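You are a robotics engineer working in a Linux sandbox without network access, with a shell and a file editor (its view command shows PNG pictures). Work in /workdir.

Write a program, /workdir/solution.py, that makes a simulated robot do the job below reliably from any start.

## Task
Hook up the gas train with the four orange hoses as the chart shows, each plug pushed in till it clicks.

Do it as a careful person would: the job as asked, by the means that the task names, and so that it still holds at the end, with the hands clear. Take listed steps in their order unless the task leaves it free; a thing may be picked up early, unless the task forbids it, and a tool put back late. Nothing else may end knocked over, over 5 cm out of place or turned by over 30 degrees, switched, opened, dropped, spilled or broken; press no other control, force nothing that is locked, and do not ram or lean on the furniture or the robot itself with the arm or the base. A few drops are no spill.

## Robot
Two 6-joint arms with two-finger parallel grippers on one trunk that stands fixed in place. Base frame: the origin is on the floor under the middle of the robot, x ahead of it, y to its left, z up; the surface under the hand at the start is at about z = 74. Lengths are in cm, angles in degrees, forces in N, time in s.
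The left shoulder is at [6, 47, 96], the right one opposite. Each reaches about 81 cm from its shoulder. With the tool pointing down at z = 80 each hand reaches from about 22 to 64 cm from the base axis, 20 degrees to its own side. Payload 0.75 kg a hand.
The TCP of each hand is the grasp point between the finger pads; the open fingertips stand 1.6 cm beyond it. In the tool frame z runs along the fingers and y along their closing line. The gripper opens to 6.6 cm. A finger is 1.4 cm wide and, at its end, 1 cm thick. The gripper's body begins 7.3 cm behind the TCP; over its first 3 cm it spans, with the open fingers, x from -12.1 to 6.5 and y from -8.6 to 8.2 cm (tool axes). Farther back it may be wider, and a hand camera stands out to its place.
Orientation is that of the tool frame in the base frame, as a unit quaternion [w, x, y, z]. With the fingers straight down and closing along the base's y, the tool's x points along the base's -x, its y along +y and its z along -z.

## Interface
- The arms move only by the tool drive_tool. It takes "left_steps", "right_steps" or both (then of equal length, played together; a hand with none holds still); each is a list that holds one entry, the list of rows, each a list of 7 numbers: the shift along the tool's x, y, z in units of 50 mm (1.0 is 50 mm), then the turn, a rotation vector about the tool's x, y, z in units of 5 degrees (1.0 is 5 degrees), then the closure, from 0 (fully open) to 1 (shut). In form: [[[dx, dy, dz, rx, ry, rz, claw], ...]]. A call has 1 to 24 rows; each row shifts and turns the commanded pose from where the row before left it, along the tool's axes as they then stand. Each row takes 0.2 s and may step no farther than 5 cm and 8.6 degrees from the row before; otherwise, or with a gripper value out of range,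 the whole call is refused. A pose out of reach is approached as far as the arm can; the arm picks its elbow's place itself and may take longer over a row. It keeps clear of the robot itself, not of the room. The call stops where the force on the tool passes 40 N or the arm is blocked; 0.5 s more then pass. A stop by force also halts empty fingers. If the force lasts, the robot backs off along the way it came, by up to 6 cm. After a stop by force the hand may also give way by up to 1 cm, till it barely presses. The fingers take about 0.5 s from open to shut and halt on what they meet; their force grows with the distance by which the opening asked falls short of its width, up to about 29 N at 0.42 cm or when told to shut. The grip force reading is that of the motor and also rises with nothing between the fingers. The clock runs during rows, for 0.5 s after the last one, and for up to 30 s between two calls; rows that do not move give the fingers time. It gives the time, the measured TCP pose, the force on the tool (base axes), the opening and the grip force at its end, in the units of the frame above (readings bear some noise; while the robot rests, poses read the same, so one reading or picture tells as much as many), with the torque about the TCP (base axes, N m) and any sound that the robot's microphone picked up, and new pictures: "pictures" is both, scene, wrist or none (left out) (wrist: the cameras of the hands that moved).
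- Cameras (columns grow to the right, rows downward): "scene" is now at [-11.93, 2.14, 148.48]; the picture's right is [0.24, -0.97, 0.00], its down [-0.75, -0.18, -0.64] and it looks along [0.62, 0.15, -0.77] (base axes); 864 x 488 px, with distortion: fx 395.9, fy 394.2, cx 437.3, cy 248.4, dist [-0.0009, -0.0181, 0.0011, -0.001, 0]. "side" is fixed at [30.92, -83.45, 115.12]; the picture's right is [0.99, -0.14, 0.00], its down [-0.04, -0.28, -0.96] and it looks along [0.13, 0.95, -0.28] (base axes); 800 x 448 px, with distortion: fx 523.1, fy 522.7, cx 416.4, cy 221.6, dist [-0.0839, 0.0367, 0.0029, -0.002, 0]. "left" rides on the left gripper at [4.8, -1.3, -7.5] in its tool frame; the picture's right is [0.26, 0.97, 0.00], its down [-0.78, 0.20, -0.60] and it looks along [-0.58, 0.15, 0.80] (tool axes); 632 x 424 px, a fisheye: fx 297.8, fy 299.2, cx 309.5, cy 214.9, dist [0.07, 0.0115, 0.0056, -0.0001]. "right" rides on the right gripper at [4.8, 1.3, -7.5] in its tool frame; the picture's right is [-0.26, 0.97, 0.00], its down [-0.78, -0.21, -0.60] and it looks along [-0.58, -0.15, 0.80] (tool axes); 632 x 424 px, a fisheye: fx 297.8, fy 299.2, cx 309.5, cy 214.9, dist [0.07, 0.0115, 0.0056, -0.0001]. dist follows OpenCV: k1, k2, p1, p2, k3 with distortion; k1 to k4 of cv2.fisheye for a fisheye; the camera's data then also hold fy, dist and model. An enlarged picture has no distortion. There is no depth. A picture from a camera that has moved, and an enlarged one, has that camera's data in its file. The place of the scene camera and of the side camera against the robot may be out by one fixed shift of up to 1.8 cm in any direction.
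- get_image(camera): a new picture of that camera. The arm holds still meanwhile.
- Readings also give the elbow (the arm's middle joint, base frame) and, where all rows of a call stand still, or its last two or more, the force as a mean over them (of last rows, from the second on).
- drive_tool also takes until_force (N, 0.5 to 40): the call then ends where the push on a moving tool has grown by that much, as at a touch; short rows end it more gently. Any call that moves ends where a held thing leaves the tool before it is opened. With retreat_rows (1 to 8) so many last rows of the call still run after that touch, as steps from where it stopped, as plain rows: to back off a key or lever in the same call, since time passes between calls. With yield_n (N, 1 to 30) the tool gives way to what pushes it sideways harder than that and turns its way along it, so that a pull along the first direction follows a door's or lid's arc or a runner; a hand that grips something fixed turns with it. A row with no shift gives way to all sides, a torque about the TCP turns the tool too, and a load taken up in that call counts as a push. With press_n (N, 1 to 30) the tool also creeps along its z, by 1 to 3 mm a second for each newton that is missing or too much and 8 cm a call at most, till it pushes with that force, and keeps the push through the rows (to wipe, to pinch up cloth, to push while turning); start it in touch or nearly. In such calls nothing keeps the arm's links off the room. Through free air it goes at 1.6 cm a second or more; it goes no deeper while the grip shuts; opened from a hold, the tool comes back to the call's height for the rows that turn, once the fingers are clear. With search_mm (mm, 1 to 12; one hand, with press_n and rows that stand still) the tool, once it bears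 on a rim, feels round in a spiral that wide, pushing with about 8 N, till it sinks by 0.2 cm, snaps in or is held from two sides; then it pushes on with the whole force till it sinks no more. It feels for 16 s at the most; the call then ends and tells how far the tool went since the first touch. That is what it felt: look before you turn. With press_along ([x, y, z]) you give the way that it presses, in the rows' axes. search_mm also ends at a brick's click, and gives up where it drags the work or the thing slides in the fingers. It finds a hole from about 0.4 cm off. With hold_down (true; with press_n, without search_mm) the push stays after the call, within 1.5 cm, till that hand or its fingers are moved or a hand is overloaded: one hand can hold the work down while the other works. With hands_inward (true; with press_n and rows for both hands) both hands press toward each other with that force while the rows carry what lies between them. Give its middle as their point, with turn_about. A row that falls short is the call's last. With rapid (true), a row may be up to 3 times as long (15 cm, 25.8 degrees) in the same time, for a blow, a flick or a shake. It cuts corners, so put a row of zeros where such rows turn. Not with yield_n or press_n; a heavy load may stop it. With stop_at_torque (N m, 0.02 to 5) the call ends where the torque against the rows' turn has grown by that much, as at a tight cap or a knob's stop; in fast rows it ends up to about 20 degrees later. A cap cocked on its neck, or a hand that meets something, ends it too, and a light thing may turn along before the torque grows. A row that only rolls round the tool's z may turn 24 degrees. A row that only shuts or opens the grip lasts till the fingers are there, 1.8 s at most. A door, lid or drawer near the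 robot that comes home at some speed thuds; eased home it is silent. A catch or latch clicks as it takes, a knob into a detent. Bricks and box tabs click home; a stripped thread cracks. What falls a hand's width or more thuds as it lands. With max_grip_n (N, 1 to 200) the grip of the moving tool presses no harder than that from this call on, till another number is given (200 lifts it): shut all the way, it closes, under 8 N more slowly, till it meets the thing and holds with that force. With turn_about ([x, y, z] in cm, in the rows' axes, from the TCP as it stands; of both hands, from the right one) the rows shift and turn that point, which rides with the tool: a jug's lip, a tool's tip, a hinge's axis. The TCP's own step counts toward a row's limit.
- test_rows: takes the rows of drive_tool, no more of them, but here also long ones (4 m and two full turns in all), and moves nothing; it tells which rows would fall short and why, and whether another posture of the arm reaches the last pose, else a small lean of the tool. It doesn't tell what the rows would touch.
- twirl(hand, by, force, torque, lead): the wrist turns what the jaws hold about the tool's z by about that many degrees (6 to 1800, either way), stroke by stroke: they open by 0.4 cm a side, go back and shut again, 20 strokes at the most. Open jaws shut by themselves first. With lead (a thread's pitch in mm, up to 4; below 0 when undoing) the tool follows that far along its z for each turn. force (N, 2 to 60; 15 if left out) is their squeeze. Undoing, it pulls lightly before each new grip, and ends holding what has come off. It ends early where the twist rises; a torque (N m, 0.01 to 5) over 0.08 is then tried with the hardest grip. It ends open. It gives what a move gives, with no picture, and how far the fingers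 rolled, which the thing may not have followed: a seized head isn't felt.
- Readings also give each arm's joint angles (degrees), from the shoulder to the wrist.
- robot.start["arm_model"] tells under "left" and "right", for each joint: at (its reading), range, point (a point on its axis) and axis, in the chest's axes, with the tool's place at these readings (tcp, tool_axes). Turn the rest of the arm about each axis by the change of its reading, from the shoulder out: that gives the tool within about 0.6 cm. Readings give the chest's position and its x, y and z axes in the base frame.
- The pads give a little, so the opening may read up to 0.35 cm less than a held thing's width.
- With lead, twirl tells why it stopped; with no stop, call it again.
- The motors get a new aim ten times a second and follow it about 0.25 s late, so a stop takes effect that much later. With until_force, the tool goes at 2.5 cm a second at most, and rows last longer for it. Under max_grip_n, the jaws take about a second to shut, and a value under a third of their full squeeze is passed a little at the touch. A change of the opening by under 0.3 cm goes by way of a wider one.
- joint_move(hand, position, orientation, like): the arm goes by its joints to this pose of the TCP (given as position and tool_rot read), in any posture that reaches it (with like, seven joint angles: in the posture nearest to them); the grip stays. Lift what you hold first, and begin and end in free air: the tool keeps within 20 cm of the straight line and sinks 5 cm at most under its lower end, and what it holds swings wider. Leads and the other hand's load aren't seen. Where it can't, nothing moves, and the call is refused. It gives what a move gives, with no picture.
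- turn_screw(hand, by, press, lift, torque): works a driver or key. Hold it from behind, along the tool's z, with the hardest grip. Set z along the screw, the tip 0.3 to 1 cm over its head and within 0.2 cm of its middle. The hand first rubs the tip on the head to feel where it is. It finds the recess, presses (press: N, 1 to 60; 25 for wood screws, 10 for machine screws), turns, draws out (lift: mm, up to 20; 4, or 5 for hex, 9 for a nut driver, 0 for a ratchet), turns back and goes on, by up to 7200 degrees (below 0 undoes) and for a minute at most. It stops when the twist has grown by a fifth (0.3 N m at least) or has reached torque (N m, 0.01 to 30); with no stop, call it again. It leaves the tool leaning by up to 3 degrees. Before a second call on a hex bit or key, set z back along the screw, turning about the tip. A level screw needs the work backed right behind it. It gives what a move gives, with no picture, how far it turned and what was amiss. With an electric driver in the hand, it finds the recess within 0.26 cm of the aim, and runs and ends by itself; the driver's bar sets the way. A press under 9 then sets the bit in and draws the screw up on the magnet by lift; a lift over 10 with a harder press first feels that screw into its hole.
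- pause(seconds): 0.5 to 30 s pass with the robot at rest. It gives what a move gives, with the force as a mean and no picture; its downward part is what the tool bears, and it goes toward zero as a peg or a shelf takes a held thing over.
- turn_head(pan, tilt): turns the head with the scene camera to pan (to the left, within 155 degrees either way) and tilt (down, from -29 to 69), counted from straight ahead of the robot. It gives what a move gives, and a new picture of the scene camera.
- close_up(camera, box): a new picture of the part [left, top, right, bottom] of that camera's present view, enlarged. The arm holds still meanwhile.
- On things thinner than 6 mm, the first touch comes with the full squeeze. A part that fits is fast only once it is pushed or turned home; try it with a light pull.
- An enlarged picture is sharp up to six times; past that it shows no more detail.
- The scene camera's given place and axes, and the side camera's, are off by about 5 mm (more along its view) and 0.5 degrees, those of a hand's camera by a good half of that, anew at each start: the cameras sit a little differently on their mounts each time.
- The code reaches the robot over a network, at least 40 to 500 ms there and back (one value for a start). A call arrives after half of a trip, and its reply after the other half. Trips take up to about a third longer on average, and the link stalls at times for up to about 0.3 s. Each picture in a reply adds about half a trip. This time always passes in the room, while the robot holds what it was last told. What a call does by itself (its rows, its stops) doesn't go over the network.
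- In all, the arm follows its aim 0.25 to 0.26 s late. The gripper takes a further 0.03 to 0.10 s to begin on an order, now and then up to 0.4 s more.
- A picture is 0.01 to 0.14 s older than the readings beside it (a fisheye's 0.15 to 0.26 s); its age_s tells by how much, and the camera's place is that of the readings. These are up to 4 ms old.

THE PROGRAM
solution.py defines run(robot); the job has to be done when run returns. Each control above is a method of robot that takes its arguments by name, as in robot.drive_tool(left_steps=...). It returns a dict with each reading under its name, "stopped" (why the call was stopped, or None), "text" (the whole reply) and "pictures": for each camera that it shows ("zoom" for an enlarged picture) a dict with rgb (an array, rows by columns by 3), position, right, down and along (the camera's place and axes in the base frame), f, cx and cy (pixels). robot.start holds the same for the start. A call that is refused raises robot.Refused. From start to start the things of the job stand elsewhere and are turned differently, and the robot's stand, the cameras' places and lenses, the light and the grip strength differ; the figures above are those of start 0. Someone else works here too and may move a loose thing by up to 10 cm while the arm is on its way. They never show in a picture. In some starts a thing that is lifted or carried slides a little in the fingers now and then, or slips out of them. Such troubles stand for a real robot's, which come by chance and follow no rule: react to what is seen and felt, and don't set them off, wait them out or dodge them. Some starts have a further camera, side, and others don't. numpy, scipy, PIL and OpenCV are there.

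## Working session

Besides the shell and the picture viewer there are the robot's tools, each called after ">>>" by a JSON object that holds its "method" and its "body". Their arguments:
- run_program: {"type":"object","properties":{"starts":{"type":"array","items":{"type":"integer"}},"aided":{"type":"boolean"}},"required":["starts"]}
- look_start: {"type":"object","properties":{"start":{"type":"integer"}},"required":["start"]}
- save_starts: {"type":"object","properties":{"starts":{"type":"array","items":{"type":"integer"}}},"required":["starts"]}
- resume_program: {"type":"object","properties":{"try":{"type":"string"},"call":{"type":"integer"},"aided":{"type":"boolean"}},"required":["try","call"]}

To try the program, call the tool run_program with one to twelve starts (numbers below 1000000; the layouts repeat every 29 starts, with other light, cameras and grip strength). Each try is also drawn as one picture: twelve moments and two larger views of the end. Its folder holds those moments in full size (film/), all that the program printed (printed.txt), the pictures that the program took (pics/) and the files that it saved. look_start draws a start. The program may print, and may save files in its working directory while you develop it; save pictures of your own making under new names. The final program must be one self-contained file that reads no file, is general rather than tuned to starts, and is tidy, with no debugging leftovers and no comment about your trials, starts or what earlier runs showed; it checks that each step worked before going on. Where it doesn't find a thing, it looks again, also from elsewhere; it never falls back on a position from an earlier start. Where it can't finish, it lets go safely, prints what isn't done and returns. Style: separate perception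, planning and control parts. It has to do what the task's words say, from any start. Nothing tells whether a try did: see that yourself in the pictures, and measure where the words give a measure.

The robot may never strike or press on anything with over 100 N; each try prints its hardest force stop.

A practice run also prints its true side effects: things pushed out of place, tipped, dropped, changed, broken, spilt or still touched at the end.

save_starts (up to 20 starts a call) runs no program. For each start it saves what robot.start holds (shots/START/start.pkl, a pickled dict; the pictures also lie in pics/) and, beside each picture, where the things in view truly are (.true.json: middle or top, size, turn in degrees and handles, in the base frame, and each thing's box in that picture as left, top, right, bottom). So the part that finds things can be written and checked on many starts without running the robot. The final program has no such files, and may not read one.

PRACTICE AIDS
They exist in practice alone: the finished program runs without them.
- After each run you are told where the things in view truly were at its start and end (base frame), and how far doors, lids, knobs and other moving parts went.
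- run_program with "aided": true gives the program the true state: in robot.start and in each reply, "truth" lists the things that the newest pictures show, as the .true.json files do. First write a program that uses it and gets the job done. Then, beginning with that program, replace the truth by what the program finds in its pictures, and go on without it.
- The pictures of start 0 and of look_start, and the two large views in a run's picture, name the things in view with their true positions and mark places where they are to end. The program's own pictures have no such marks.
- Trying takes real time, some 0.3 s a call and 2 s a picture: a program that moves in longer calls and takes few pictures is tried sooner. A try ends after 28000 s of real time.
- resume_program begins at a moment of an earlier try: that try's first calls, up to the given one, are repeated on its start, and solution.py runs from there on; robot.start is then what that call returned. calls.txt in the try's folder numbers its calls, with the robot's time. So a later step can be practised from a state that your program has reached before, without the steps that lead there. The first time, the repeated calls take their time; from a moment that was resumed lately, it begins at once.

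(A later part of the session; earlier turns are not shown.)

```bash
cd /workdir && cat src/40_plan.py
```

```text
# ----------------------------------------------------------------------------
# Planning: the arms' kinematics
# ----------------------------------------------------------------------------
UPPER_ARM, UPPER_ARM_BEND, FOREARM, HAND_LENGTH = 30.59, 11.31, 30.0, 19.97
# The six joints that move. The wrist keeps to one side of its straight posture.
JOINT_RANGES = np.array([[-175, 175], [-104, 70], [16, 178], [-175, 175], [10, 126], [-175, 175]], float)
JOINT_STIFFNESS = np.array([6.0, 6.0, 6.0, 1.0, 1.5, 1.0])  # N m per degree
X_AXIS, Y_AXIS = np.eye(3)[:2]
TOOL_ON_WRIST = turn(Y_AXIS, 90)
POINTING_DOWN = turn(Y_AXIS, 180)


def shoulder(hand):
    return np.array([6.0, 47.0 * SIDE[hand], 96.0])


def forward(hand, q):
    """The tool's pose at these joint angles."""
    sign = -SIDE[hand]
    base = turn(UP, sign * q[0])
    forearm = base @ turn(Y_AXIS, q[1] + q[2] - 90)
    wrist = shoulder(hand) + base @ turn(Y_AXIS, q[1] + UPPER_ARM_BEND) @ UP * UPPER_ARM + FOREARM * forearm[:, 0]
    axes = forearm @ Rotation.from_euler("XYX", q[3:] * [sign, 1, sign], degrees=True).as_matrix() @ TOOL_ON_WRIST
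    return Pose(wrist + HAND_LENGTH * axes[:, 2], axes)


def inverse(hand, pose):
    """The joint angles for a pose of the tool; beyond reach, those of the stretched arm."""
    sign = -SIDE[hand]
    wrist = pose.along(-HAND_LENGTH) - shoulder(hand)
    span = np.linalg.norm(wrist)
    rise = np.degrees(np.arcsin(wrist[2] / span))
    upper, lower = (np.degrees(np.arccos(np.clip((a * a + span ** 2 - b * b) / (2 * a * span), -1, 1)))
                    for a, b in ((UPPER_ARM, FOREARM), (FOREARM, UPPER_ARM)))
    lift, pitch = 90 - rise - upper - UPPER_ARM_BEND, lower - rise
    m = (turn(UP, heading_of(wrist)) @ turn(Y_AXIS, pitch)).T @ pose.axes @ TOOL_ON_WRIST.T
    roll, bend, twist = np.degrees([np.arctan2(m[1, 0], -m[2, 0]), np.arccos(np.clip(m[0, 0], -1, 1)),
                                    np.arctan2(m[0, 1], m[0, 2])])
    return np.array([sign * heading_of(wrist), lift, pitch + 90 - lift, sign * roll, bend, sign * twist])


def joint_room(hand, poses):
    """The least that any joint has left of its range in these poses."""
    q = np.array([inverse(hand, pose) for pose in poses])
    return np.minimum(q - JOINT_RANGES[:, 0], JOINT_RANGES[:, 1] - q).min()


def is_rolled_over(hand, pose):
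    """Whether the hand faces so far inward that its wrist must roll the other way round."""
    return inverse(hand, pose)[3] > 30.0


def jacobian(hand, q):
    """How far the TCP moves for a degree of each joint."""
    here = forward(hand, q).point
    return np.array([forward(hand, q + step).point - here for step in 0.01 * np.eye(6)]).T / 0.01


def joint_path(hand, start, goal, count=12):
    a, b = inverse(hand, start), inverse(hand, goal)
    return [forward(hand, a + share * (b - a)) for share in np.linspace(0, 1, count + 1)[1:-1]] + [goal]


# ----------------------------------------------------------------------------
# Planning: what is in the way
# ----------------------------------------------------------------------------
FULL_OPENING, FINGERTIP = 6.6, 1.6


def finger_points(opening):
    """The fingers are wedges."""
    return np.array([(side * min(0.7 + 0.28 * back, 2.5), hand * (opening / 2 + thick * min(0.1 + 0.47 * back, 2.6)),
                      FINGERTIP - back)
                     for back in (0.0, 1.0, 2.0, 3.2, 4.3, 5.4, 7.0, 8.5)
                     for side in (-1, 0, 1) for hand in (-1, 1) for thick in (0, 1)])


BODY_POINTS = np.array([*itertools.product((-1.8, 1.8), np.linspace(-7.8, 7.8, 9), (-7.0, -9.7)),
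                        *itertools.product((4.0, 6.3), (-2.2, 2.2), (-7.0, -9.0)),
                        *itertools.product((-7.5, -12.1), (-2.2, 2.2), (-8.9, -13.2)),
                        *itertools.product((-3.0, 3.0), (-3.0, 3.0), (-14.0, -18.0, -22.0))])


def hanging_hose(start, outward, rise, length):
    """The centre line and the plug of a hose that leaves a fixed place so many degrees above level."""
    angles = np.radians(np.linspace(0.5, 75, 150))
    places = -FERRULE_END * np.array([np.sin(angles), np.cos(angles)])
    tips, line, count = angles, [places], int(length / 0.25)
    for _ in range(count):
        angles = angles + places[0] / HOSE_BEND ** 2 * length / count
        places = places + np.array([np.sin(angles), np.cos(angles)]) * length / count
        line.append(places)
    k = np.argmax(angles > np.radians(90 + rise))
    plane = np.array([-heading_vector(outward), UP])
    line = np.array(line)[::-1, :, k] @ plane
    nose = -np.array([np.sin(tips[k]), np.cos(tips[k])]) @ plane
    return line - line[0] + start, Pose(start - line[0], frame_along(nose, heading_vector(outward)))


class Rack:
    """The row of ports, and the plugs that sit in them."""

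    def __init__(self, ports):
        self.ports = ports
        self.plugged = set()

    @property
    def frame(self):
        """At the first port's foot: x away from the robot, y to the left."""
        left = unit((self.ports[0] - self.ports[-1]) * [1, 1, 0])
        return Pose(self.ports[0] * [1, 1, 0], np.stack([np.cross(left, UP), left, UP], -1))

    @property
    def x(self):
        return self.ports[:, 0].mean()

    @property
    def forecourt(self):
        """Two corners of the part of the bench where hoses may lie."""
        return (12.0, -52.0), (self.x - BASE_HALF_DEPTH + 1.0, 52.0)

    def is_behind(self, hose):
        """Whether the hose lies before the rack's base, whose dark labels look much like plugs."""
        return self.frame.local([plug.point for plug in hose.plugs])[:, 0].mean() < -BASE_HALF_DEPTH - 0.6

    def clearance(self, points, stand_slack=0.0):
        """How far the nearest of the points is from the rack, its hoses and the robot's stand."""
        x, y, z = self.frame.local(points).T
        gaps = [np.maximum(points[:, 0] - STAND_FRONT, z - STAND_Z) + stand_slack,
                np.max([np.abs(x) - BASE_HALF_DEPTH, y - BASE_OVERHANG, -y - PORT_OFFSETS[-1] - BASE_OVERHANG,
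                        z - BASE_Z], 0)]
        posts = [(offset, 0.0, PORT_R, PORT_Z + 7.0 * (k in self.plugged)) for k, offset in enumerate(PORT_OFFSETS)]
        for offset, before, radius, top in (*VESSELS, *posts):
            gaps.append(np.maximum(np.hypot(x + before, y + offset) - radius, z - top))
        return np.min(gaps)

    def room(self, pose, opening):
        return self.clearance(pose.world(np.concatenate([finger_points(opening), BODY_POINTS])))


def shortfall(value, wanted):
    return max(0.0, wanted - value)


def parked(hand):
    return Pose([28.0, 43.0 * SIDE[hand], 104.0], POINTING_DOWN)


def surveying(hand):
    """From here the hand's camera looks down on the strip of bench beside the robot's stand."""
    return Pose([32.0, 8.0 * SIDE[hand], 103.0], turn(Y_AXIS, 20.0) @ POINTING_DOWN)


def route(hand, rack, start, goal, opening, hoses=()):
    """A path between two poses that keeps off the rack, the bench and hoses in the air."""
    outline = np.concatenate([finger_points(opening)[::5], BODY_POINTS])

    def aside(pose, back, height):
        x, y, z = pose.point
        return Pose([min(x, rack.x - back), y, max(z, height)], pose.axes)

    def cost(pose):
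        points = pose.world(outline)
        return (shortfall(rack.clearance(points), 3.0) ** 2 + shortfall(points[:, 2].min(), BENCH_Z + 4.0) ** 2
                + 0.5 * shortfall(distances(points, hoses).min(), 4.0) ** 2)

    choices = [[]]
    for back, height in ((12, 88), (12, 97), (21, 92), (21, 100)):
        first, last = aside(start, back, height), aside(goal, back, height)
        choices += [[first], [last], [first, last]]
    paths = []
    for between in choices:
        if not between or joint_room(hand, between) > 2:
            stops = [start, *between, goal]
            path = [pose for a, b in zip(stops, stops[1:]) for pose in joint_path(hand, a, b, 8)]
            steps = np.linalg.norm(np.diff([start.point] + [pose.point for pose in path], axis=0), axis=1)
            paths.append((steps @ (0.3 + np.array([cost(pose) for pose in path])) + len(between), path))
    return min(paths, key=lambda option: option[0])[1]


# ----------------------------------------------------------------------------
# Planning: grasps
# ----------------------------------------------------------------------------
# A plug is taken from behind and aside, so that the hand's camera sees its nose and the port.
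GRIP_ANGLE = 60.0
NOSE_IN_TOOL = turn(Y_AXIS, GRIP_ANGLE) @ UP
AHEAD_IN_TOOL = turn(Y_AXIS, GRIP_ANGLE - 90) @ UP
GRIPPED_PLUG = Pose(0.65 * NOSE_IN_TOOL + 0.65 * AHEAD_IN_TOOL, frame_along(NOSE_IN_TOOL, AHEAD_IN_TOOL))
RELEASE_OPENING, CATCH_OPENING = 2.7, 5.0
# The lifted hose hangs from a hand that is tipped so far toward its long end, and droops in the fingers.
LIFT_TIP, PINCH_DROOP = 30.0, 7.0


def gripping(plug, heading):
    """The tool's pose for taking a plug while it faces this way."""
    return Pose(plug.point, frame_along(plug.axis, heading_vector(heading))) @ GRIPPED_PLUG.inverse()


def upright_plug(port, height):
    """A plug with its nose so high over the port."""
    return Pose(port + (height + NOSE_END) * UP, POINTING_DOWN)


def over_port(held, mouth, heading, height):
    """The tool's pose that stands the held plug on the port's axis, its nose so high over the mouth."""
    axes = gripping(upright_plug(mouth.point, 0.0), heading).axes
    axes = turn_onto(axes @ held.axis, -mouth.axis) @ axes
    return Pose(mouth.along(height) - axes @ held.along(NOSE_END), axes)


def pinching(spot, heading, tip, lean):
    """The tool's pose on a hose that runs on along the heading: tipped toward that end, leaning aside."""
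    axes = turn(UP, heading) @ turn(X_AXIS, lean) @ turn(Y_AXIS, -tip) @ POINTING_DOWN
    return Pose(spot, axes).backed(FINGERTIP - HOSE_R)


def cheapest(options):
    """Of options that begin with their cost, the one of least cost; None if there is none."""
    return min(options, key=lambda option: option[0], default=None)


def port_headings(hand, rack, port, held=GRIPPED_PLUG, spare=5.0):
    """The ways that this hand can face with a plug in this port, each with a cost."""
    options = []
    for heading in range(-60, 61, 5):
        seated, over = (over_port(held, Pose(rack.ports[port], np.eye(3)), heading, height) for height in (-1.2, 4.5))
        joints = joint_room(hand, [seated, over, over.backed(4.0), seated.backed(7.0)])
        room = rack.room(seated.shifted(1.5 * UP), RELEASE_OPENING)
        if joints > spare and room > 0.2 and not is_rolled_over(hand, seated):
            options.append((shortfall(joints, 25) / 6 + 4 * shortfall(room, 1.0), heading))
    return options


def port_heading(hand, rack, port, wanted, held=GRIPPED_PLUG):
    """The cost of plugging this port with this hand, and the way to face for it."""
    return cheapest([(cost + abs(heading - wanted) / 20, heading)
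                     for cost, heading in port_headings(hand, rack, port, held)])


def watching(plug, heading):
    """The tool's pose for finding a plug that should hang about there."""
    return gripping(plug, heading).backed(11.0).shifted(-1.0 * UP)


def catch_room(hand, rack, poses):
    """What the joints have left in these poses, and how far the open hand keeps from everything."""
    low = min(pose.world(BODY_POINTS)[:, 2].min() for pose in poses) - BENCH_Z
    return joint_room(hand, poses), min(low + 0.5, *(rack.room(pose, CATCH_OPENING) for pose in poses))


def catch_heading(hand, rack, plug, hose_heading, wanted):
    """The cost of taking a hanging plug with this hand, and the way to face for it."""
    options = []
    for heading in range(-50, 51, 5):
        pose = gripping(plug, heading)
        joints, room = catch_room(hand, rack, [pose, pose.backed(4.5), watching(plug, heading)])
        if joints > 4 and room > 1.0 and abs(wrap(hose_heading - heading)) < 135 and not is_rolled_over(hand, pose):
            options.append((abs(heading - wanted) / 20 + shortfall(joints, 25) / 6 + shortfall(room, 3.0), heading))
    return cheapest(options)


def catching(hand, rack, plug, heading):
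    """The tool's pose on a hanging plug, leaning with it as far as there is room."""
    options = []
    for lean in (1.0, 0.75, 0.5, 0.25, 0.0):
        pose = gripping(Pose(plug.point, frame_along(lean * plug.axis - (1 - lean) * UP, X_AXIS)), heading)
        joints, room = catch_room(hand, rack, [pose, pose.backed(4.5)])
        options.append((shortfall(joints, 3.0) + shortfall(room, 0.6) - 0.01 * lean, pose))
    return cheapest(options)[1]


def with_room(rack, pose):
    """The pose, raised as far as the open hand needs to clear the robot's stand."""
    while rack.room(pose, FULL_OPENING) < 1.0:
        pose = pose.shifted(0.5 * UP)
    return pose


class Pinch:
    """Where and how a hand takes a hose from the bench."""

    def __init__(self, hand, hose, index, tip, lean, opening):
        self.hand, self.hose, self.tip, self.lean, self.opening = hand, hose, tip, lean, opening
        self.piece, self.spot = hose.line[max(index - 4, 0):index + 5], hose.line[index]
        self.long_end = HOSE_LENGTH - TRACE_STEP * index
        self.heading = heading_of(hose.line[index + 2] - hose.line[index - 2])

    def pose(self, shift=0.0):
        """The fingertips touch the bench. A leaning hand's lower finger sticks there, so it is set near the hose."""
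        pose = pinching(self.spot + shift, self.heading, self.tip, self.lean)
        closing = pose.axes[:, 1]
        pose = pose.shifted(np.clip(4 * closing[2], -1, 1) * (self.opening / 2 - 0.95) * closing)
        return pose.backed((pose.world(finger_points(self.opening))[:, 2].min() - BENCH_Z) / pose.axis[2])

    def lookout(self, farther=0.0):
        """From here the hand's camera sees the plug beside the spot."""
        return self.pose(self.hose.plugs[0].along(0.3 + farther) - self.spot).backed(14.0)

    def cost(self, rack, failed):
        """How awkward the hand's pose is; None if it can't be taken."""
        pose = self.pose()
        joints = joint_room(self.hand, [pose, self.lookout()])
        if joints < 4:
            return None
        body = np.concatenate([pose.backed(back).world(BODY_POINTS) for back in (-0.3, 2.0, 4.0, 6.0, 8.0)])
        fingers = rack.clearance(pose.world(finger_points(self.opening))) + 0.7
        if min(rack.clearance(body) - 0.4, fingers) < 0:
            return None
        room = min(rack.clearance(body, stand_slack=0.8) - 0.4, fingers)
        # Beside its plug a hose stands a little off the bench, where a leaning hand takes it best.
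        leaning = abs(self.lean / 18) ** 3 * np.interp(HOSE_LENGTH - self.long_end, (1.5, 4.5), (1.0, 2.0))
        repeats = sum(0.7 for pinch in failed if pinch.hand == self.hand and pinch.lean == self.lean
                      and np.linalg.norm(pinch.spot - self.spot) < 6.0)
        return self.tip / 30 + leaning + repeats + shortfall(joints, 15) / 8 + 1.4 * shortfall(room, 2.1) ** 2


def plan_pinch(hand, rack, hoses, failed, farthest=9.5):
    """The cost of the best pinch that this hand can make within so far of a plug, and that pinch."""
    options, shunned = [], [pinch.spot for pinch in failed if pinch.hand == hand]
    for whole in hoses:
        for hose in whole.from_each_end():
            others = [point for other in hoses if other is not whole for point in other.line]
            others += [point for other in hoses for plug in other.plugs if plug is not hose.plugs[0]
                       for point in plug.world(inside(0.9, -1.2, 0.0, 1.2, 1.8))]
            for index in range(3, min(int(farthest / TRACE_STEP) + 1, len(hose.line) - 4), 2):
                free = distances(hose.line[index - 1:index + 2], others).min() - HOSE_R
                base = (4 * shortfall(0.25, whole.covered) + 3 * (len(whole.plugs) < 2) + 2 * shortfall(free, 2.4) ** 2
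                        + 0.15 * abs(TRACE_STEP * index - 4)
                        + sum(1.5 for spot in shunned if np.linalg.norm(spot - hose.line[index]) < 1.5))
                if options and base > cheapest(options)[0]:
                    continue
                gap = min(free, rack.clearance(hose.line[index:index + 1], stand_slack=9.0) - 1.2)
                for tip, lean in itertools.product((0, 15, 30), (0, -8, 8, -13, 13, -20, 20, -26, 26)):
                    pinch = Pinch(hand, hose, index, tip, lean, np.clip(2 * (gap - 1.2), 1.9, 2.8))
                    if (cost := pinch.cost(rack, failed)) is not None:
                        options.append((base + cost, pinch))
    return cheapest(options)


def plan_fetch(rack, hoses, failed):
    """Any pinch at all, for a hose that must first be laid in a better place."""
    best = cheapest(filter(None, (plan_pinch(hand, rack, hoses, failed, HOSE_LENGTH / 2) for hand in HANDS)))


class LinkPlan:
    """How one link is begun: the hand that plugs its first port, the way it faces, and the way
    that the hose then arches from it, forward of the rack and toward the second port."""

    def __init__(self, link, hand, heading, pinch):
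        self.link, self.hand, self.heading, self.pinch = link, hand, heading, pinch
        self.first, self.second = link if hand == "left" else link[::-1]
        self.arch = -SIDE[hand] * min(132.0, 125.0 - SIDE[hand] * heading)


def plan_link(rack, links, hoses, failed_pinches, failed_plans):
    """The easiest link to begin, mindful of what has failed."""
    pinches = {hand: plan_pinch(hand, rack, hoses, failed_pinches) for hand in HANDS}
    options = []
    for link, hand in itertools.product(links, HANDS):
        pinch = pinches[OTHER[hand]]
        repeats = sum(plan.link == link and plan.hand == hand for plan in failed_plans)
        for cost, heading in port_headings(hand, rack, link[hand == "right"]) if pinch else ():
            inward = -SIDE[hand] * heading
            cost += abs(inward - 20) / 20 + shortfall(inward, -5) / 5 + 0.2 * links.index(link) + 0.5 * repeats
            options.append((cost + pinch[0], LinkPlan(link, hand, heading, pinch[1])))
    best = cheapest(options)


def plan_handover(rack, plan):
    """The lifting hand's pose from which the far plug hangs before the other hand, and that plug."""
    place = np.array([rack.x - 14.0, 3.5 * SIDE[plan.hand], 89.0])
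    rise = LIFT_TIP - plan.pinch.tip - PINCH_DROOP
    line, plug = hanging_hose(np.zeros(3), plan.arch + 180, rise, plan.pinch.long_end)
    shift = place - plug.point
    return pinching(shift, plan.arch + 180, LIFT_TIP, 0.0), line + shift, plug.shifted(shift)


def dangling(rack, port, arch):
    """The centre line and the free plug of a hose that sits in a port and arches this way."""
    return hanging_hose(rack.ports[port] + (HEX_END - FERRULE_END) * UP, arch, 90, HOSE_LENGTH)


def handiest_arch(rack):
    """From this arch the free plug dangles well clear of both the rack and the robot's stand."""
    return 125.0 + 1.6 * (rack.x - 42.5)


def plan_second_plug(rack, first, second, arch, wanted=0.0):
    """The hand that takes a dangling plug to its port, and the ways it faces at the plug and the port."""
    plug, options = dangling(rack, first, arch)[1], []
    for hand in HANDS:
        plugging = port_heading(hand, rack, second, wanted)
        catching = plugging and catch_heading(hand, rack, plug, arch + 180, plugging[1])
        if catching:
            options.append((plugging[0] + catching[0], hand, catching[1], plugging[1]))
    best = cheapest(options)
    return best and best[1:]


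def plan_swing(rack, first, second, arch, extra):
    """The hand that takes a seated plug, and the ways it faces before and after it has turned the
    hose forward. Some extra turn makes up for a plug that rolls in the fingers."""
    turns = [wrap(goal - arch) for goal in (handiest_arch(rack), -handiest_arch(rack))
             if plan_second_plug(rack, first, second, goal)]
    options = []
    for hand in HANDS:
        headings = {heading: cost for cost, heading in port_headings(hand, rack, first, spare=9.0)}
        for start, end, wanted in itertools.product(headings, headings, turns):
            clear = 180 - abs(wrap(arch - start))
            if start != end and clear > 15 and all(heading in headings for heading in range(*sorted((start, end)), 5)):
                miss = abs(end - start - wanted - np.copysign(extra, wanted))
                cost = miss / 5 + shortfall(clear, 45) / 5 + headings[start] + 0.5 * headings[end]
                options.append((cost, hand, start, end))
    best = cheapest(options)
    return best and best[1:]


def way_down(hand, rack, tip, inward):
    """The path on which a hand lays its hose along the middle of the bench. It is tipped so far at
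    first, and the hose leaves it so many degrees from straight ahead."""
    x, side = max(rack.x - 16.0, STAND_FRONT + 10.0), SIDE[hand]
    middle = max(side * rack.ports[:, 1].mean(), 0.0)
    return [pinching(np.array([x, (middle + y) * side, z]), -inward * side, tip - less, 0.0)
            for y, z, less in ((2.0, 96.0, 0.0), (5.0, 86.0, 0.0), (12.0, BENCH_Z + 2.0, 15.0))]
```

```bash
cd /workdir && cat src/50_control.py && cat devlog.py && cat dev.py ed.py seg.sh show.sh
```

```text
# ----------------------------------------------------------------------------
# Control
# ----------------------------------------------------------------------------
class Setback(Exception):
    """A step did not work."""


class Rig:
    """The robot, its last readings and its two arms."""

    def __init__(self, robot):
        self.robot, self.reading = robot, robot.start
        self.arms = {hand: Arm(self, hand) for hand in HANDS}
        self.clicks = 0

    def call(self, control, **arguments):
        """Use one of the robot's controls, and listen for a plug's click."""
        try:
            reply = getattr(self.robot, control)(**arguments)
        except self.robot.Refused as refusal:
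            raise Setback(f"the robot refused: {refusal}") from None
        heard = " ".join(line for line in reply["text"].splitlines() if line.startswith("heard"))
        self.clicks += "snap" in heard or "click" in heard
        if "left_position" in reply:
            self.reading = reply
        return reply

    def drive(self, paths):
        """Send each arm through its poses, a row for each, all at once."""
        count = max(len(path) for path in paths.values())
        for first in range(0, count, 24):
            parts = {arm: [path[min(k, len(path) - 1)] for k in range(first, min(first + 24, count))]
                     for arm, path in paths.items()}
            self.call("drive_tool", **{f"{arm.hand}_steps": [arm.rows(part)] for arm, part in parts.items()})
            trouble = self.reading["stopped"] or ("out of reach" in self.reading["text"] and "a pose was out of reach")
            for arm, part in parts.items():
                arm.aim = arm.pose if trouble else part[-1]
            if trouble:
                raise Setback(trouble)

    def move(self, paths, speed=14.0):
        """Move the arms along their waypoints, easing in and out, at a mean speed in cm/s."""
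        lengths = {arm: np.cumsum([0.0] + [max(np.linalg.norm(b.point - a.point), a.angle_to(b) / 1.75) + 1e-6
                                           for a, b in zip([arm.aim, *path], path)])
                   for arm, path in paths.items()}
        count = int(max(length[-1] for length in lengths.values()) / (0.2 * speed)) + 2
        shares = (1 - np.cos(np.pi * np.arange(1, count + 1) / count)) / 2
        eased = {}
        for arm, path in paths.items():
            stops = [arm.aim, *path, path[-1]]
            places = np.interp(shares * lengths[arm][-1], lengths[arm], np.arange(len(path) + 1))
            eased[arm] = [stops[int(k)].toward(stops[int(k) + 1], k % 1) for k in places]
        self.drive(eased)

    def enlarged(self, camera, box):
        return View(self.call("close_up", camera=camera, box=box)["pictures"]["zoom"])

    def overview(self, points, pan=0.0, tilt=52.0):
        """An enlarged picture from the head that shows the points."""
        whole = View(self.call("turn_head", pan=pan, tilt=tilt)["pictures"]["scene"])
        return self.enlarged("scene", whole.box(points))


class Arm:
    """One arm: where it is, where it was sent, and its camera."""

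    # Fine moves end with the big joints turning the same way each time, so that their friction
    # leaves them equally far behind.
    RUN_UP = np.array([1.0, -2.2, 1.6, 0.0, 0.0, 0.0])

    def __init__(self, rig, hand):
        self.rig, self.hand = rig, hand
        self.aim, self.opening = self.pose, min(self.width, FULL_OPENING)
        view = View(rig.reading["pictures"][hand])
        self.camera = view.placed(self.pose.inverse() @ view.pose)

    def read(self, name):
        return self.rig.reading[f"{self.hand}_{name}"]

    @property
    def pose(self):
        return Pose(self.read("position"), Rotation.from_quat(np.roll(self.read("tool_rot"), -1)).as_matrix())

    @property
    def width(self):
        return self.read("width")

    @property
    def support(self):
        """The upward force on the tool."""
        return self.read("wrist_force")[2]

    @property
    def is_parked(self):
        return np.linalg.norm(self.aim.point - parked(self.hand).point) < 0.5

    def rows(self, poses):
        claw = 1 - self.opening / FULL_OPENING
        return [[float(v) for v in (*(a.local(b.point) / 5), *(rotation_vector(a.axes.T @ b.axes) / 5), claw)]
                for a, b in zip([self.aim, *poses], poses)]

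    def move(self, *path, speed=14.0):
        self.rig.move({self: path}, speed)

    def grip(self, opening, rows=3):
        self.opening = opening
        self.rig.drive({self: [self.aim] * rows})

    def allowing_for_lag(self, goal):
        """Where to aim for the goal, if the arm trails its aim as it does now."""
        pose = self.pose
        return Pose(goal.point + self.aim.point - pose.point, self.aim.axes @ pose.axes.T @ goal.axes)

    def advance(self, goal, speed=6.0):
        """Go to the goal, with the last stretch along the fingers."""
        aim = self.allowing_for_lag(goal)
        ahead = self.aim.local(aim.point)
        run_up = [] if ahead[2] > max(1.5, 2 * np.hypot(*ahead[:2])) else [aim.backed(2.5)]
        self.move(*run_up, aim, speed=speed)
        if np.linalg.norm(self.read("wrist_force")) > 18.0:
            raise Setback("the hand met something")

    def relax(self, lag):
        """Stop pressing: aim as far off the present pose as the arm trailed in free air."""
        self.move(lag @ self.pose, speed=3.0)

    @property
    def lag(self):
        """What takes the tool's pose to its aim."""
        return self.aim @ self.pose.inverse()

    def turn_joints(self, *targets):
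        self.rig.drive({self: [forward(self.hand, q) for q in targets]})

    def settle(self):
        """Come down on the aim after a run-up."""
        self.nudge(np.zeros(3))

    def nudge(self, shift):
        """Shift the tool a little by the three big joints, so that it can be repeated to a millimetre."""
        q = inverse(self.hand, self.aim)
        start = q.copy()
        q[:3] += np.linalg.solve(jacobian(self.hand, q)[:, :3], shift)
        lift = self.RUN_UP * [0, 1, 0, 0, 0, 0]
        self.turn_joints(start + lift, q + self.RUN_UP, q + self.RUN_UP, q + (self.RUN_UP + lift) / 2,
                         q + lift, q + 0.6 * lift, q + 0.3 * lift, q)

    def sink(self, distance):
        """Go down by the shoulder alone."""
        q = inverse(self.hand, self.aim)
        step = np.array([0, -distance / jacobian(self.hand, q)[2, 1], 0, 0, 0, 0])
        count = int(abs(distance) / 0.25) + 1
        self.turn_joints(*(q + step * k / count for k in range(1, count + 1)))

    def push(self, newtons):
        """Press down so much harder, by winding up each joint by its share of the load."""
        q = inverse(self.hand, self.aim)
        torques = -newtons * np.degrees(jacobian(self.hand, q)[2]) / 100
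        count = int(abs(newtons) / 2.0) + 1
        self.turn_joints(*(q + torques / JOINT_STIFFNESS * k / count for k in range(1, count + 1)))

    def pull_up(self, height):
        """Draw a wedged plug straight out, till the tool is at this height."""
        for _ in range(7):
            if self.pose.point[2] < height:
                self.push(-5.0)

    def picture(self):
        return View(self.rig.call("get_image", camera=self.hand)["pictures"][self.hand])

    def enlarged(self, points, reach):
        return self.rig.enlarged(self.hand, self.camera.box(self.pose.local(points), reach))

    def finger_mask(self):
        """The pixels of the hand's camera that its own fingers fill."""
        mask = np.zeros(self.camera.rgb.shape[:2], np.uint8)
        points = finger_points(self.width)
        for finger in (points[points[:, 1] > 0], points[points[:, 1] < 0]):
            cv2.fillConvexPoly(mask, cv2.convexHull(self.camera.project(finger).astype(np.int32)), 255)
        return cv2.dilate(mask, np.ones((15, 15), np.uint8))

    def hides(self, point):
        """Whether the fingers stand between the camera and the point."""
        core = cv2.erode(self.finger_mask(), np.ones((21, 21), np.uint8))
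        return sample(core, self.camera.project(self.pose.local(point))) > 0

    def fix_aim(self):
        """Rows are steps from the last aim, which a call that ends early leaves in doubt: set it anew."""
        self.rig.call("joint_move", hand=self.hand, position=self.aim.point.tolist(),
                      orientation=np.roll(Rotation.from_matrix(self.aim.axes).as_quat(), 1).tolist(),
                      like=np.insert(inverse(self.hand, self.aim), 2, 0.0).tolist())




# ---- dev logging ----
import pickle as _pk, time as _tm
np.set_printoptions(precision=2,suppress=True,linewidth=220)
_S={'n':0,'pic':0,'t':0,'truth':[],'rec':[],'last':None}
_LOG=open('log.txt','w'); _print=print
def _p(*a): _print(f"[{_S['n']:3d} {_S['t']:5.0f}s]",*a,file=_LOG,flush=True)
def print(*a): _p(*a); _print(f"[{_S['n']}]",' '.join(map(str,a))[:90])
class _Spy:
    def __init__(s,robot): s._r=robot; s.start=robot.start; s.Refused=robot.Refused
    def __getattr__(s,name):
        f=getattr(s._r,name)
        def g(**k):
            r=f(**k); _S['n']+=1; _S['t']=r.get('time',_S['t'])
            T=r.get('truth')
            if T and r.get('pictures'): _S['truth']=[t for t in (T['things'] if isinstance(T,dict) else T) if t['name']=='hose plug']
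            if name in('drive_tool','joint_move','pause'):
                _S['last']=r
                x=[l for l in r['text'].split('\n') if not l.startswith(('left_','right_','time','chest','head','stops so far')) and 'joints allow' not in l]
                hs=[h for h in HANDS if h+'_steps' in k or k.get('hand')==h]
                _p('   ',' | '.join(f"{h[0]} {np.array(r[h+'_position'])} F{np.round(r[h+'_wrist_force']).astype(int)} w{r[h+'_width']} q{np.round(r[h+'_joint angles']).astype(int)[[0,1,3,4,5,6]]}" for h in hs),x or '')
            return r
        return g
def _near(p):
    if not _S['truth']: return ''
    t=min(_S['truth'],key=lambda t:np.linalg.norm(np.array(t['centre'])-p)); return f"true {t['centre']} yaw {t['yaw']} tilt {t['tilt']}"
def _wrapfit(cls,name):
    f=getattr(cls,name); depth=_S.setdefault('d',[0])
    def g(self,guess,*a,**k):
        depth[0]+=1; t=_tm.process_time(); r=f(self,guess,*a,**k); depth[0]-=1
        if depth[0]==0:
            _p(cls.__name__,name,'None' if r is None else f"{r.point} {r.axis} s{r.score:.2f} d{r.point-guess.point}",_near(guess.point if r is None else r.point) if cls is PlugFinder else '')
            L=_S['last']
            _S['rec'].append(dict(cls=cls.__name__,fn=name,n=_S['n'],cam=self.view.pose.point,centre=self.view.centre,guess=(guess.point,guess.axes),args=a,colour=getattr(self,'colour',None),res=r and (r.point,r.axes,float(r.score)),truth=_S['truth'],
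                 tools={h:(L[h+'_position'],L[h+'_tool_rot'],L[h+'_width']) for h in HANDS}))
            _pk.dump(_S['rec'],open('rec.pkl','wb'))
        return r
    setattr(cls,name,g)
for _c in (PlugFinder,PortFinder):
    for _n in ('find','refine','locate'): _wrapfit(_c,_n)
_pi=PortFinder.__init__
def _pinit(self,view,colour): _pi(self,view,colour); self.colour=colour
PortFinder.__init__=_pinit
def _wrap(cls,name,show=None):
    f=cls.__dict__[name]; st=isinstance(f,staticmethod); f=f.__func__ if st else f
    def g(*a,**k):
        if show is None: _p('==',name,[x for x in a if isinstance(x,(int,float,str))])
        r=f(*a,**k)
        if show: _p(name,show(r,*a))
        return r
    setattr(cls,name,staticmethod(g) if st else g)
for _n in list(Job.__dict__):
    if _n in ('survey_by_hand','pinch_hose','touch_bench','take_plug','spot_hanging_plug','hand_over','plug_in','recover','finish_link','begin_link','swing_forward','push_home','unplug','bring_within_reach'): _wrap(Job,_n)
_wrap(BenchMap,'shift_from',lambda r,*a:(r[0],[p.point[:2] for p in r[1]]))
_wrap(BenchMap,'snap_to_hose',lambda r,*a:r)
_wrap(BenchMap,'find_hoses',lambda r,*a:[([p.point[:2].round(1).tolist() for p in h.plugs],round(h.covered,2)) for h in r])
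def _sight(r,job,arm,port,held,mouth,*a):
    held,mouth=held.pose,mouth.pose; P=arm.pose@held; n=P.along(NOSE_END)-mouth.point; ah=unit(across(arm.pose.axis,mouth.axis)); B=np.array([ah,np.cross(mouth.axis,ah),mouth.axis])
    return f"nose(ahead,left,up) {B@n} tilt {np.degrees(B@P.axis)[:2].round(0)} held {GRIPPED_PLUG.local(held.point)} {np.degrees(GRIPPED_PLUG.axes.T@held.axis)[:2].round(0)}"
_wrap(Job,'sight',_sight)
_wrap(Job,'line_up',lambda r,*a:(a[-1],r))
_op=open_ports
def open_ports(*a):
    r=_op(*a); _p('OPEN',sorted(r)); return r
_fa=find_arch
def find_arch(*a):
    r=_fa(*a); _p('ARCH',r); return r
_pl=plan_link
def plan_link(*a):
    t=_tm.process_time(); p=_pl(*a)
    if p: _p('PLAN',p.link,p.hand,'heading',p.heading,'arch',p.arch,'pinch',p.pinch.spot,'long',p.pinch.long_end,'hd',round(p.pinch.heading),'tip',p.pinch.tip,'lean',p.pinch.lean,'open',round(p.pinch.opening,1),'cpu',round(_tm.process_time()-t,1))
    return p
_run=run
def run(robot):
    try: _run(_Spy(robot))
    except Exception as e:
        import traceback; _p(traceback.format_exc()); print('CRASH',repr(e))
import glob, json, pickle, sys, time
for _f in sorted(glob.glob('/workdir/src/*.py')): exec(compile(open(_f).read(),_f,'exec'))
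np.set_printoptions(precision=2,suppress=True,linewidth=200)
from montage import montage
def load(f):
    f=f.replace('.png','').replace('.json','')
    p=json.load(open(f+'.json')); p['rgb']=cv2.imread(f+'.png')[:,:,::-1].copy(); return p
def true_plugs(s):
    T={}
    for f in glob.glob(f'/workdir/shots/{s%29}/pics/*.true.json'):
        for t in json.load(open(f))['things']:
            if t['name']=='hose plug': T[tuple(t['centre'])]=t
    return list(T.values())
def draw(view,fits,scale=1.0,gamma=0.7):
    im=(255*(view.rgb[:,:,::-1]/255.)**gamma).astype(np.uint8); im=cv2.resize(im,None,fx=scale,fy=scale,interpolation=cv2.INTER_CUBIC)
    for outline,f in fits:
        if f is None: continue
        eye=(f.axes.T@(view.pose.point-f.point))[None]
        for ends,w,_,rnd,dark in outline(eye):
            P=view.project(ends[0]@f.axes.T+f.point); w=np.broadcast_to(w,(1,len(P)))[0]
            for (a,b),k in zip(P,w):
                if k>0: cv2.line(im,tuple(np.round(((a+.5)*scale-.5)*16).astype(int)),tuple(np.round(((b+.5)*scale-.5)*16).astype(int)),(0,255,0) if dark>0 else (255,0,255),1,cv2.LINE_AA,4)
    return im
def records(d):
    """recorded fits of a try, each with its view"""
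    R=pickle.load(open(d+'/rec.pkl','rb')); Z=[(f,json.load(open(f))) for f in sorted(glob.glob(d+'/pics/*_zoom.json'))]
    for r in R:
        m=[f for f,j in Z if np.allclose(j['position'],r['cam'],atol=.006) and np.allclose([j['cx'],j['cy']],r['centre'],atol=.06)]
        r['file']=m[0] if m else None
    return R
def sub(f,a,b):
    f='/workdir/'+f; s=open(f).read(); assert s.count(a)==1,(f,a,s.count(a)); open(f,'w').write(s.replace(a,b))
def between(f,a,b,new):
    f='/workdir/'+f; s=open(f).read(); i=s.index(a); j=s.index(b,i) if b else len(s); open(f,'w').write(s[:i]+new+s[j:])
#!/bin/sh
awk -F'[][]' -v a=$2 -v b=$3 '{split($2,x," "); if (x[1]>=a && x[1]<=b) print}' runs/$1/log.txt | cut -c1-${4:-230}
#!/bin/sh
for d in "$@"; do echo "--- $d"; grep "PLAN\|Setback\|Not done\|ARCH\|swing\|unplug\|bring_\|stopped\|pop\|thud\|Trace" $d/log.txt | cut -c1-140; grep line_up $d/log.txt | sed 's/.*line_up ((\(.*\)), .*/\1/' | sort | uniq -c | tr '\n' ';'; echo; done
```

```bash
cd /workdir && cat src/10_rack.py src/20_bench.py
```

```text
# ----------------------------------------------------------------------------
# Perception: the rack
# ----------------------------------------------------------------------------
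def colour_masks(rgb):
    r, g, b = np.moveaxis(np.asarray(rgb, np.float32), -1, 0)
    return {"red": r > 0.72 * (g + b), "blue": b > 0.7 * (r + g),
            "white": np.min(rgb, -1) > 0.68 * np.max(rgb, -1)}


def colour_name(rgb):
    return next((name for name, shows in colour_masks(rgb).items() if shows), None)


def find_holes(view):
    """The places and colours of open ports: dark holes in coloured tops."""
    step = 0.08
    xs, ys = np.arange(36, 64, step), np.arange(-46, 46, step)
    grid = np.stack(np.meshgrid(xs, ys, [PORT_Z], indexing="ij"), -1)[:, :, 0]
    top = blurred(sample(view.rgb, view.project(grid)), 0.1 / step)
    value = top.max(-1)
    shifts = [np.round(0.75 / step * heading_vector(a)[:2]).astype(int) for a in range(0, 360, 30)]
    ring = np.array([np.roll(value, shift, (0, 1)) for shift in shifts])
    depth = blurred((np.sort(ring, 0)[1] - value) / (ring.mean(0) + 20), 0.08 / step)
    peaks = (depth == ndimage.maximum_filter(depth, int(1.5 / step))) & (depth > 0.2)
    holes = []
    for i, j in np.argwhere(peaks & view.shows(grid, 8)):
        around = np.array([top[(i + a) % len(xs), (j + b) % len(ys)] for a, b in shifts])
        names = [colour_name(rgb) for rgb in around]
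        colour = colour_name(np.median(around, 0))
        if colour and names.count(colour) >= 9:
            holes.append((grid[i, j], colour))
    return holes


def open_ports(view, ports):
    """The ports whose holes show."""
    return {k for place, colour in find_holes(view) for k, port in enumerate(ports)
            if colour == PORTS[k][1] and np.linalg.norm(place - port) < 0.5}


def find_ports(view):
    """The eight ports, left to right: the rack's row, laid through the holes that show."""
    holes = find_holes(view)
    places = np.array([hole[0] for hole in holes]).reshape(-1, 3)
    fits = np.array([[hole[1] == colour for hole in holes] for _, colour in PORTS])
    options = np.argwhere(fits)
    best = []
    for (i, a), (j, b) in itertools.combinations(options, 2):
        span = PORT_OFFSETS[j] - PORT_OFFSETS[i]
        if span < 20:
            continue
        along = (places[b] - places[a]) / span
        if abs(np.linalg.norm(along) - 1) > 0.06 or along[1] > -0.8:
            continue
        row = places[a] + np.outer(PORT_OFFSETS - PORT_OFFSETS[i], along)
        misses = np.linalg.norm(row[:, None] - places, axis=-1) + 9.0 * ~fits
        matched = [(k, misses[k].argmin()) for k in range(len(PORTS)) if misses[k].min() < 0.4]
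        best = max(best, matched, key=len)
    if len(best) < 6:
        return None
    ports, seen = np.array(best).T
    along, first = np.polyfit(PORT_OFFSETS[ports], places[seen], 1)
    return first + np.outer(PORT_OFFSETS, along)


def true_to_scale(view, ports):
    """The row's known length tells how high the camera truly is: its shift, and the ports from there."""
    stretch = np.linalg.norm(ports[-1] - ports[0]) / PORT_OFFSETS[-1]
    rays = (ports - view.pose.point) / stretch
    shift = (PORT_Z - rays[0, 2] - view.pose.point[2]) * UP
    return shift, view.pose.point + shift + rays


# ----------------------------------------------------------------------------
# Perception: hoses that lie on the bench
# ----------------------------------------------------------------------------
TRACE_STEP = 0.5


def orangeness(rgb):
    """1 on a hose, 0 elsewhere."""
    r, g, b = np.moveaxis(np.asarray(rgb, np.float32) + 4.0, -1, 0)
    return (np.clip(((r - b) / r - 0.42) / 0.2, 0, 1) * np.clip((0.72 - g / r) / 0.1, 0, 1)
            * np.clip(((g - b) / r - 0.05) / 0.08, 0, 1))


def greenness(rgb):
    """The bench's colour, alike in light and shade."""
    r, g, b = np.moveaxis(np.log(np.asarray(rgb, np.float32) + 4.0), -1, 0)
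    return g - (r + b) / 2


class Hose:
    """A hose on the bench: its centre line from its first plug on, the plugs that show, and
    how strongly the picture says that something lies across it."""

    def __init__(self, line, plugs, covered):
        self.line, self.plugs, self.covered = line, plugs, covered

    def from_each_end(self):
        both = [self, Hose(self.line[::-1], self.plugs[::-1], self.covered)]
        return both[:len(self.plugs)]


class BenchMap:
    """A part of the bench as seen from straight above."""

    STEP = 0.0625

    def __init__(self, view, low, high, level=BENCH_Z + 0.75, hidden=None):
        self.origin = np.array([*low[:2], level])
        xs, ys = (np.arange(a, b, self.STEP) for a, b in zip(low[:2], high[:2]))
        pixels = view.project(np.stack(np.meshgrid(xs, ys, [level], indexing="ij"), -1)[:, :, 0])
        self.seen = np.all((pixels > 0) & (pixels < view.size - 1), -1)
        if hidden is not None:
            self.seen &= sample(hidden, pixels) == 0
        self.rgb = blurred(sample(view.rgb, pixels), 0.05 / self.STEP)
        self.orange = (orangeness(self.rgb) * self.seen).astype(np.float32)
        near = (blurred(self.orange, 1.5 / self.STEP) > 0.02) & self.seen
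        if not near.any():
            near = ~near
        value, green = self.rgb.mean(-1), greenness(self.rgb)
        darker = np.clip((0.9 - value / (np.percentile(value[near], 70) + 1)) / 0.15, 0, 1)
        greyer = np.clip((np.percentile(green[near], 70) - green - 0.03) / 0.05, 0, 1)
        self.dark = (darker * greyer * (1 - self.orange) * self.seen).astype(np.float32)
        self.glow = np.maximum(self.rgb[..., 0] - self.rgb[..., 2], 0) * self.orange
        ridge = blurred(self.glow, 0.12 / self.STEP)
        full = np.percentile(np.append(ridge[self.orange > 0.9], 1.0), 85)
        self.ridge = np.minimum(ridge / full, 1.0).astype(np.float32)

    def at(self, image, points):
        return sample(image, (np.asarray(points)[..., 1::-1] - self.origin[1::-1]) / self.STEP)

    def spots(self, mask, every):
        return np.argwhere(mask[::every, ::every]) * every * self.STEP + self.origin[:2]

    def plug_score(self, middles, headings):
        nose = np.stack([np.cos(headings), np.sin(headings)], -1)[:, None]
        side = nose[..., ::-1] * [-1, 1]

        def mean(image, alongs, sides):
            a, s = np.array(list(itertools.product(alongs, sides))).T
            return self.at(image, middles[:, None] + a[:, None] * nose + s[:, None] * side).mean(-1)

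        lengthwise = np.linspace(-1.1, 1.1, 7)
        body = mean(self.dark, lengthwise, np.linspace(-0.62, 0.62, 5))
        flanks = [mean(self.dark, lengthwise, (s, 1.15 * s)) for s in (-1.15, 1.15)]
        ends = mean(self.dark, (-1.55, 1.55), (-0.65, 0.0, 0.65))
        hose = mean(self.orange, (-2.3, -2.7, -3.1), (-0.35, 0.0, 0.35))
        ferrule = mean(self.orange, (-1.4, -1.7), (-0.2, 0.0, 0.2))
        return body * (1 - 0.25 * sum(flanks) - 0.5 * ends) * np.minimum(hose / 0.55, 1) - 0.4 * ferrule

    def find_plugs(self):
        solid = blurred(self.dark, 0.45 / self.STEP) > 0.6
        beside = ndimage.maximum_filter(self.orange, int(5.5 / self.STEP)) > 0.8
        spots = self.spots(solid & beside, 3)
        if not len(spots):
            return []
        headings = np.radians(np.arange(0, 360, 10))
        scores = np.array([self.plug_score(spots, np.full(len(spots), h)) for h in headings])
        score, heading = scores.max(0), headings[scores.argmax(0)]
        fine = np.array(list(itertools.product(np.linspace(-0.2, 0.2, 7), np.linspace(-0.2, 0.2, 7),
                                               np.radians(np.arange(-9, 10, 3)))))
        plugs = []
        while score.max() > 0.45:
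            k = score.argmax()
            tries = np.append(spots[k], heading[k]) + fine
            weights = np.exp(60 * self.plug_score(tries[:, :2], tries[:, 2]).astype(float))
            x, y, h = weights @ tries / weights.sum()
            plugs.append(Pose([x, y, self.origin[2]], frame_along(heading_vector(np.degrees(h)), UP)))
            score[np.linalg.norm(spots - spots[k], axis=1) < 1.45] = 0
        return plugs

    def trace(self, plug, others):
        """Follow the hose from a plug; gives its centre line and the plug at its far end."""
        step, turns = TRACE_STEP, np.radians([-14, -8, -3, 0, 3, 8, 14])
        start = plug.along(FERRULE_END)[:2]
        paths = (start + np.outer(np.linspace(-0.4, 0.4, 5), plug.axes[:2, 1]))[:, None]
        headings, costs = np.full(5, np.radians(heading_of(-plug.axis))), np.zeros(5)
        best = (np.inf, None, None)
        for count in range(1, int((HOSE_LENGTH + 1.5) / step) + 1):
            parent = np.repeat(np.arange(len(paths)), len(turns))
            bend = np.tile(turns, len(paths))
            headings = headings[parent] + bend
            forward = np.stack([np.cos(headings), np.sin(headings)], -1)
            ends = paths[parent, -1] + step * forward
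            costs = costs[parent] + 1 - self.at(self.ridge, ends) + 12 * bend ** 2
            order = np.argsort(costs)
            cells = np.round(np.c_[ends / 0.1, headings / 0.1][order]) @ [4e6, 1e3, 1]
            keep = order[np.sort(np.unique(cells, return_index=True)[1])[:700]]
            paths = np.concatenate([paths[parent[keep]], ends[keep, None]], 1)
            headings, costs, forward = headings[keep], costs[keep], forward[keep]
            short = HOSE_LENGTH - count * step
            if abs(short) < step / 2 and costs[0] + 14 < best[0]:
                best = (costs[0] + 14, paths[0], None)
            for other in others if abs(short) <= 1.5 else ():
                miss = np.linalg.norm(paths[:, -1] - other.along(FERRULE_END)[:2], axis=1)
                total = costs + 4 * miss ** 2 + 20 * (1 - forward @ other.axis[:2]) + short ** 2
                if total.min() < best[0]:
                    best = (total.min(), paths[total.argmin()], other)
        return best

    def covering(self, line):
        """The deepest dark stroke across the middle of a hose."""
        dense = ndimage.zoom(line, (6, 1), order=1)[8:-8]
        side = unit(np.gradient(dense, axis=0))[:, ::-1] * [-1, 1]
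        glow = np.max([self.at(self.glow, dense + s * side) for s in (-0.08, 0.0, 0.08)], 0)
        glow = ndimage.gaussian_filter1d(glow, 0.8)
        return float(np.max(1 - glow / (ndimage.percentile_filter(glow, 70, 90) + 1e-3)))

    def find_hoses(self):
        plugs = self.find_plugs()
        traces = [(*self.trace(p, [q for q in plugs if q is not p]), p) for p in plugs]
        hoses, used = [], set()
        for _, line, far, near in sorted(traces, key=lambda t: t[0]):
            if id(near) in used:
                continue
            ends = [near] if far is None or id(far) in used else [near, far]
            used.update(id(p) for p in ends)
            visible = line[:np.flatnonzero(self.at(self.orange, line) > 0.5).max(initial=6) + 1]
            level = np.full(len(visible), BENCH_Z + HOSE_R)
            hoses.append(Hose(np.c_[visible, level], ends, self.covering(visible)))
        return hoses

    def shift_from(self, hoses, reach):
        """How far hoses that another camera saw must be moved to lie as this map shows them."""
        orange = self.spots(self.orange > 0.8, 4)
        lines = np.concatenate([hose.line for hose in hoses])[:, :2]
        known = [plug for hose in hoses for plug in hose.plugs]
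        best, plugs = (0.5, None), self.find_plugs()
        for here, there in itertools.product(plugs, known):
            shift = (here.point - there.point) * [1, 1, 0]
            if np.linalg.norm(shift) < reach and here.axis @ there.axis > 0.92:
                near = orange[np.linalg.norm(orange - here.point[:2], axis=1) < 12]
                misses = distances(near - shift[:2], lines)
                agreement = np.mean(np.clip(1.5 - misses, 0, 1)) - 0.01 * np.linalg.norm(shift)
                best = max(best, (agreement, shift), key=lambda option: option[0])
        return best[1], plugs

    def snap_to_hose(self, line, reach):
        """The sideways shift that lays a short piece of centre line on the hose, if one is there."""
        side = np.cross(UP, unit(line[-1] - line[0]))
        shifts = np.arange(-reach, reach + 0.01, 0.05)
        widths = np.linspace(-HOSE_R, HOSE_R, 7)
        places = line + (shifts[:, None] + widths)[..., None, None] * side
        scores = self.at(self.orange, places).mean((1, 2))
        if scores.max() < 0.4:
            return None
        peak = shifts[np.argmax(scores - 0.1 * np.abs(shifts))]
        weights = scores ** 2 * (np.abs(shifts - peak) < 0.5)
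        return side * (weights @ shifts) / weights.sum()


def find_arch(view, lines):
    """Of the lines on which a hose may hang, given by name, the one that the picture shows."""
    apart = ndimage.distance_transform_edt(orangeness(blurred(view.rgb, 1.0)) < 0.5).astype(np.float32)
    return min(lines, key=lambda name: np.minimum(
        sample(apart, view.project(lines[name])) / view.scale_at(lines[name]), 3.0).mean())
```

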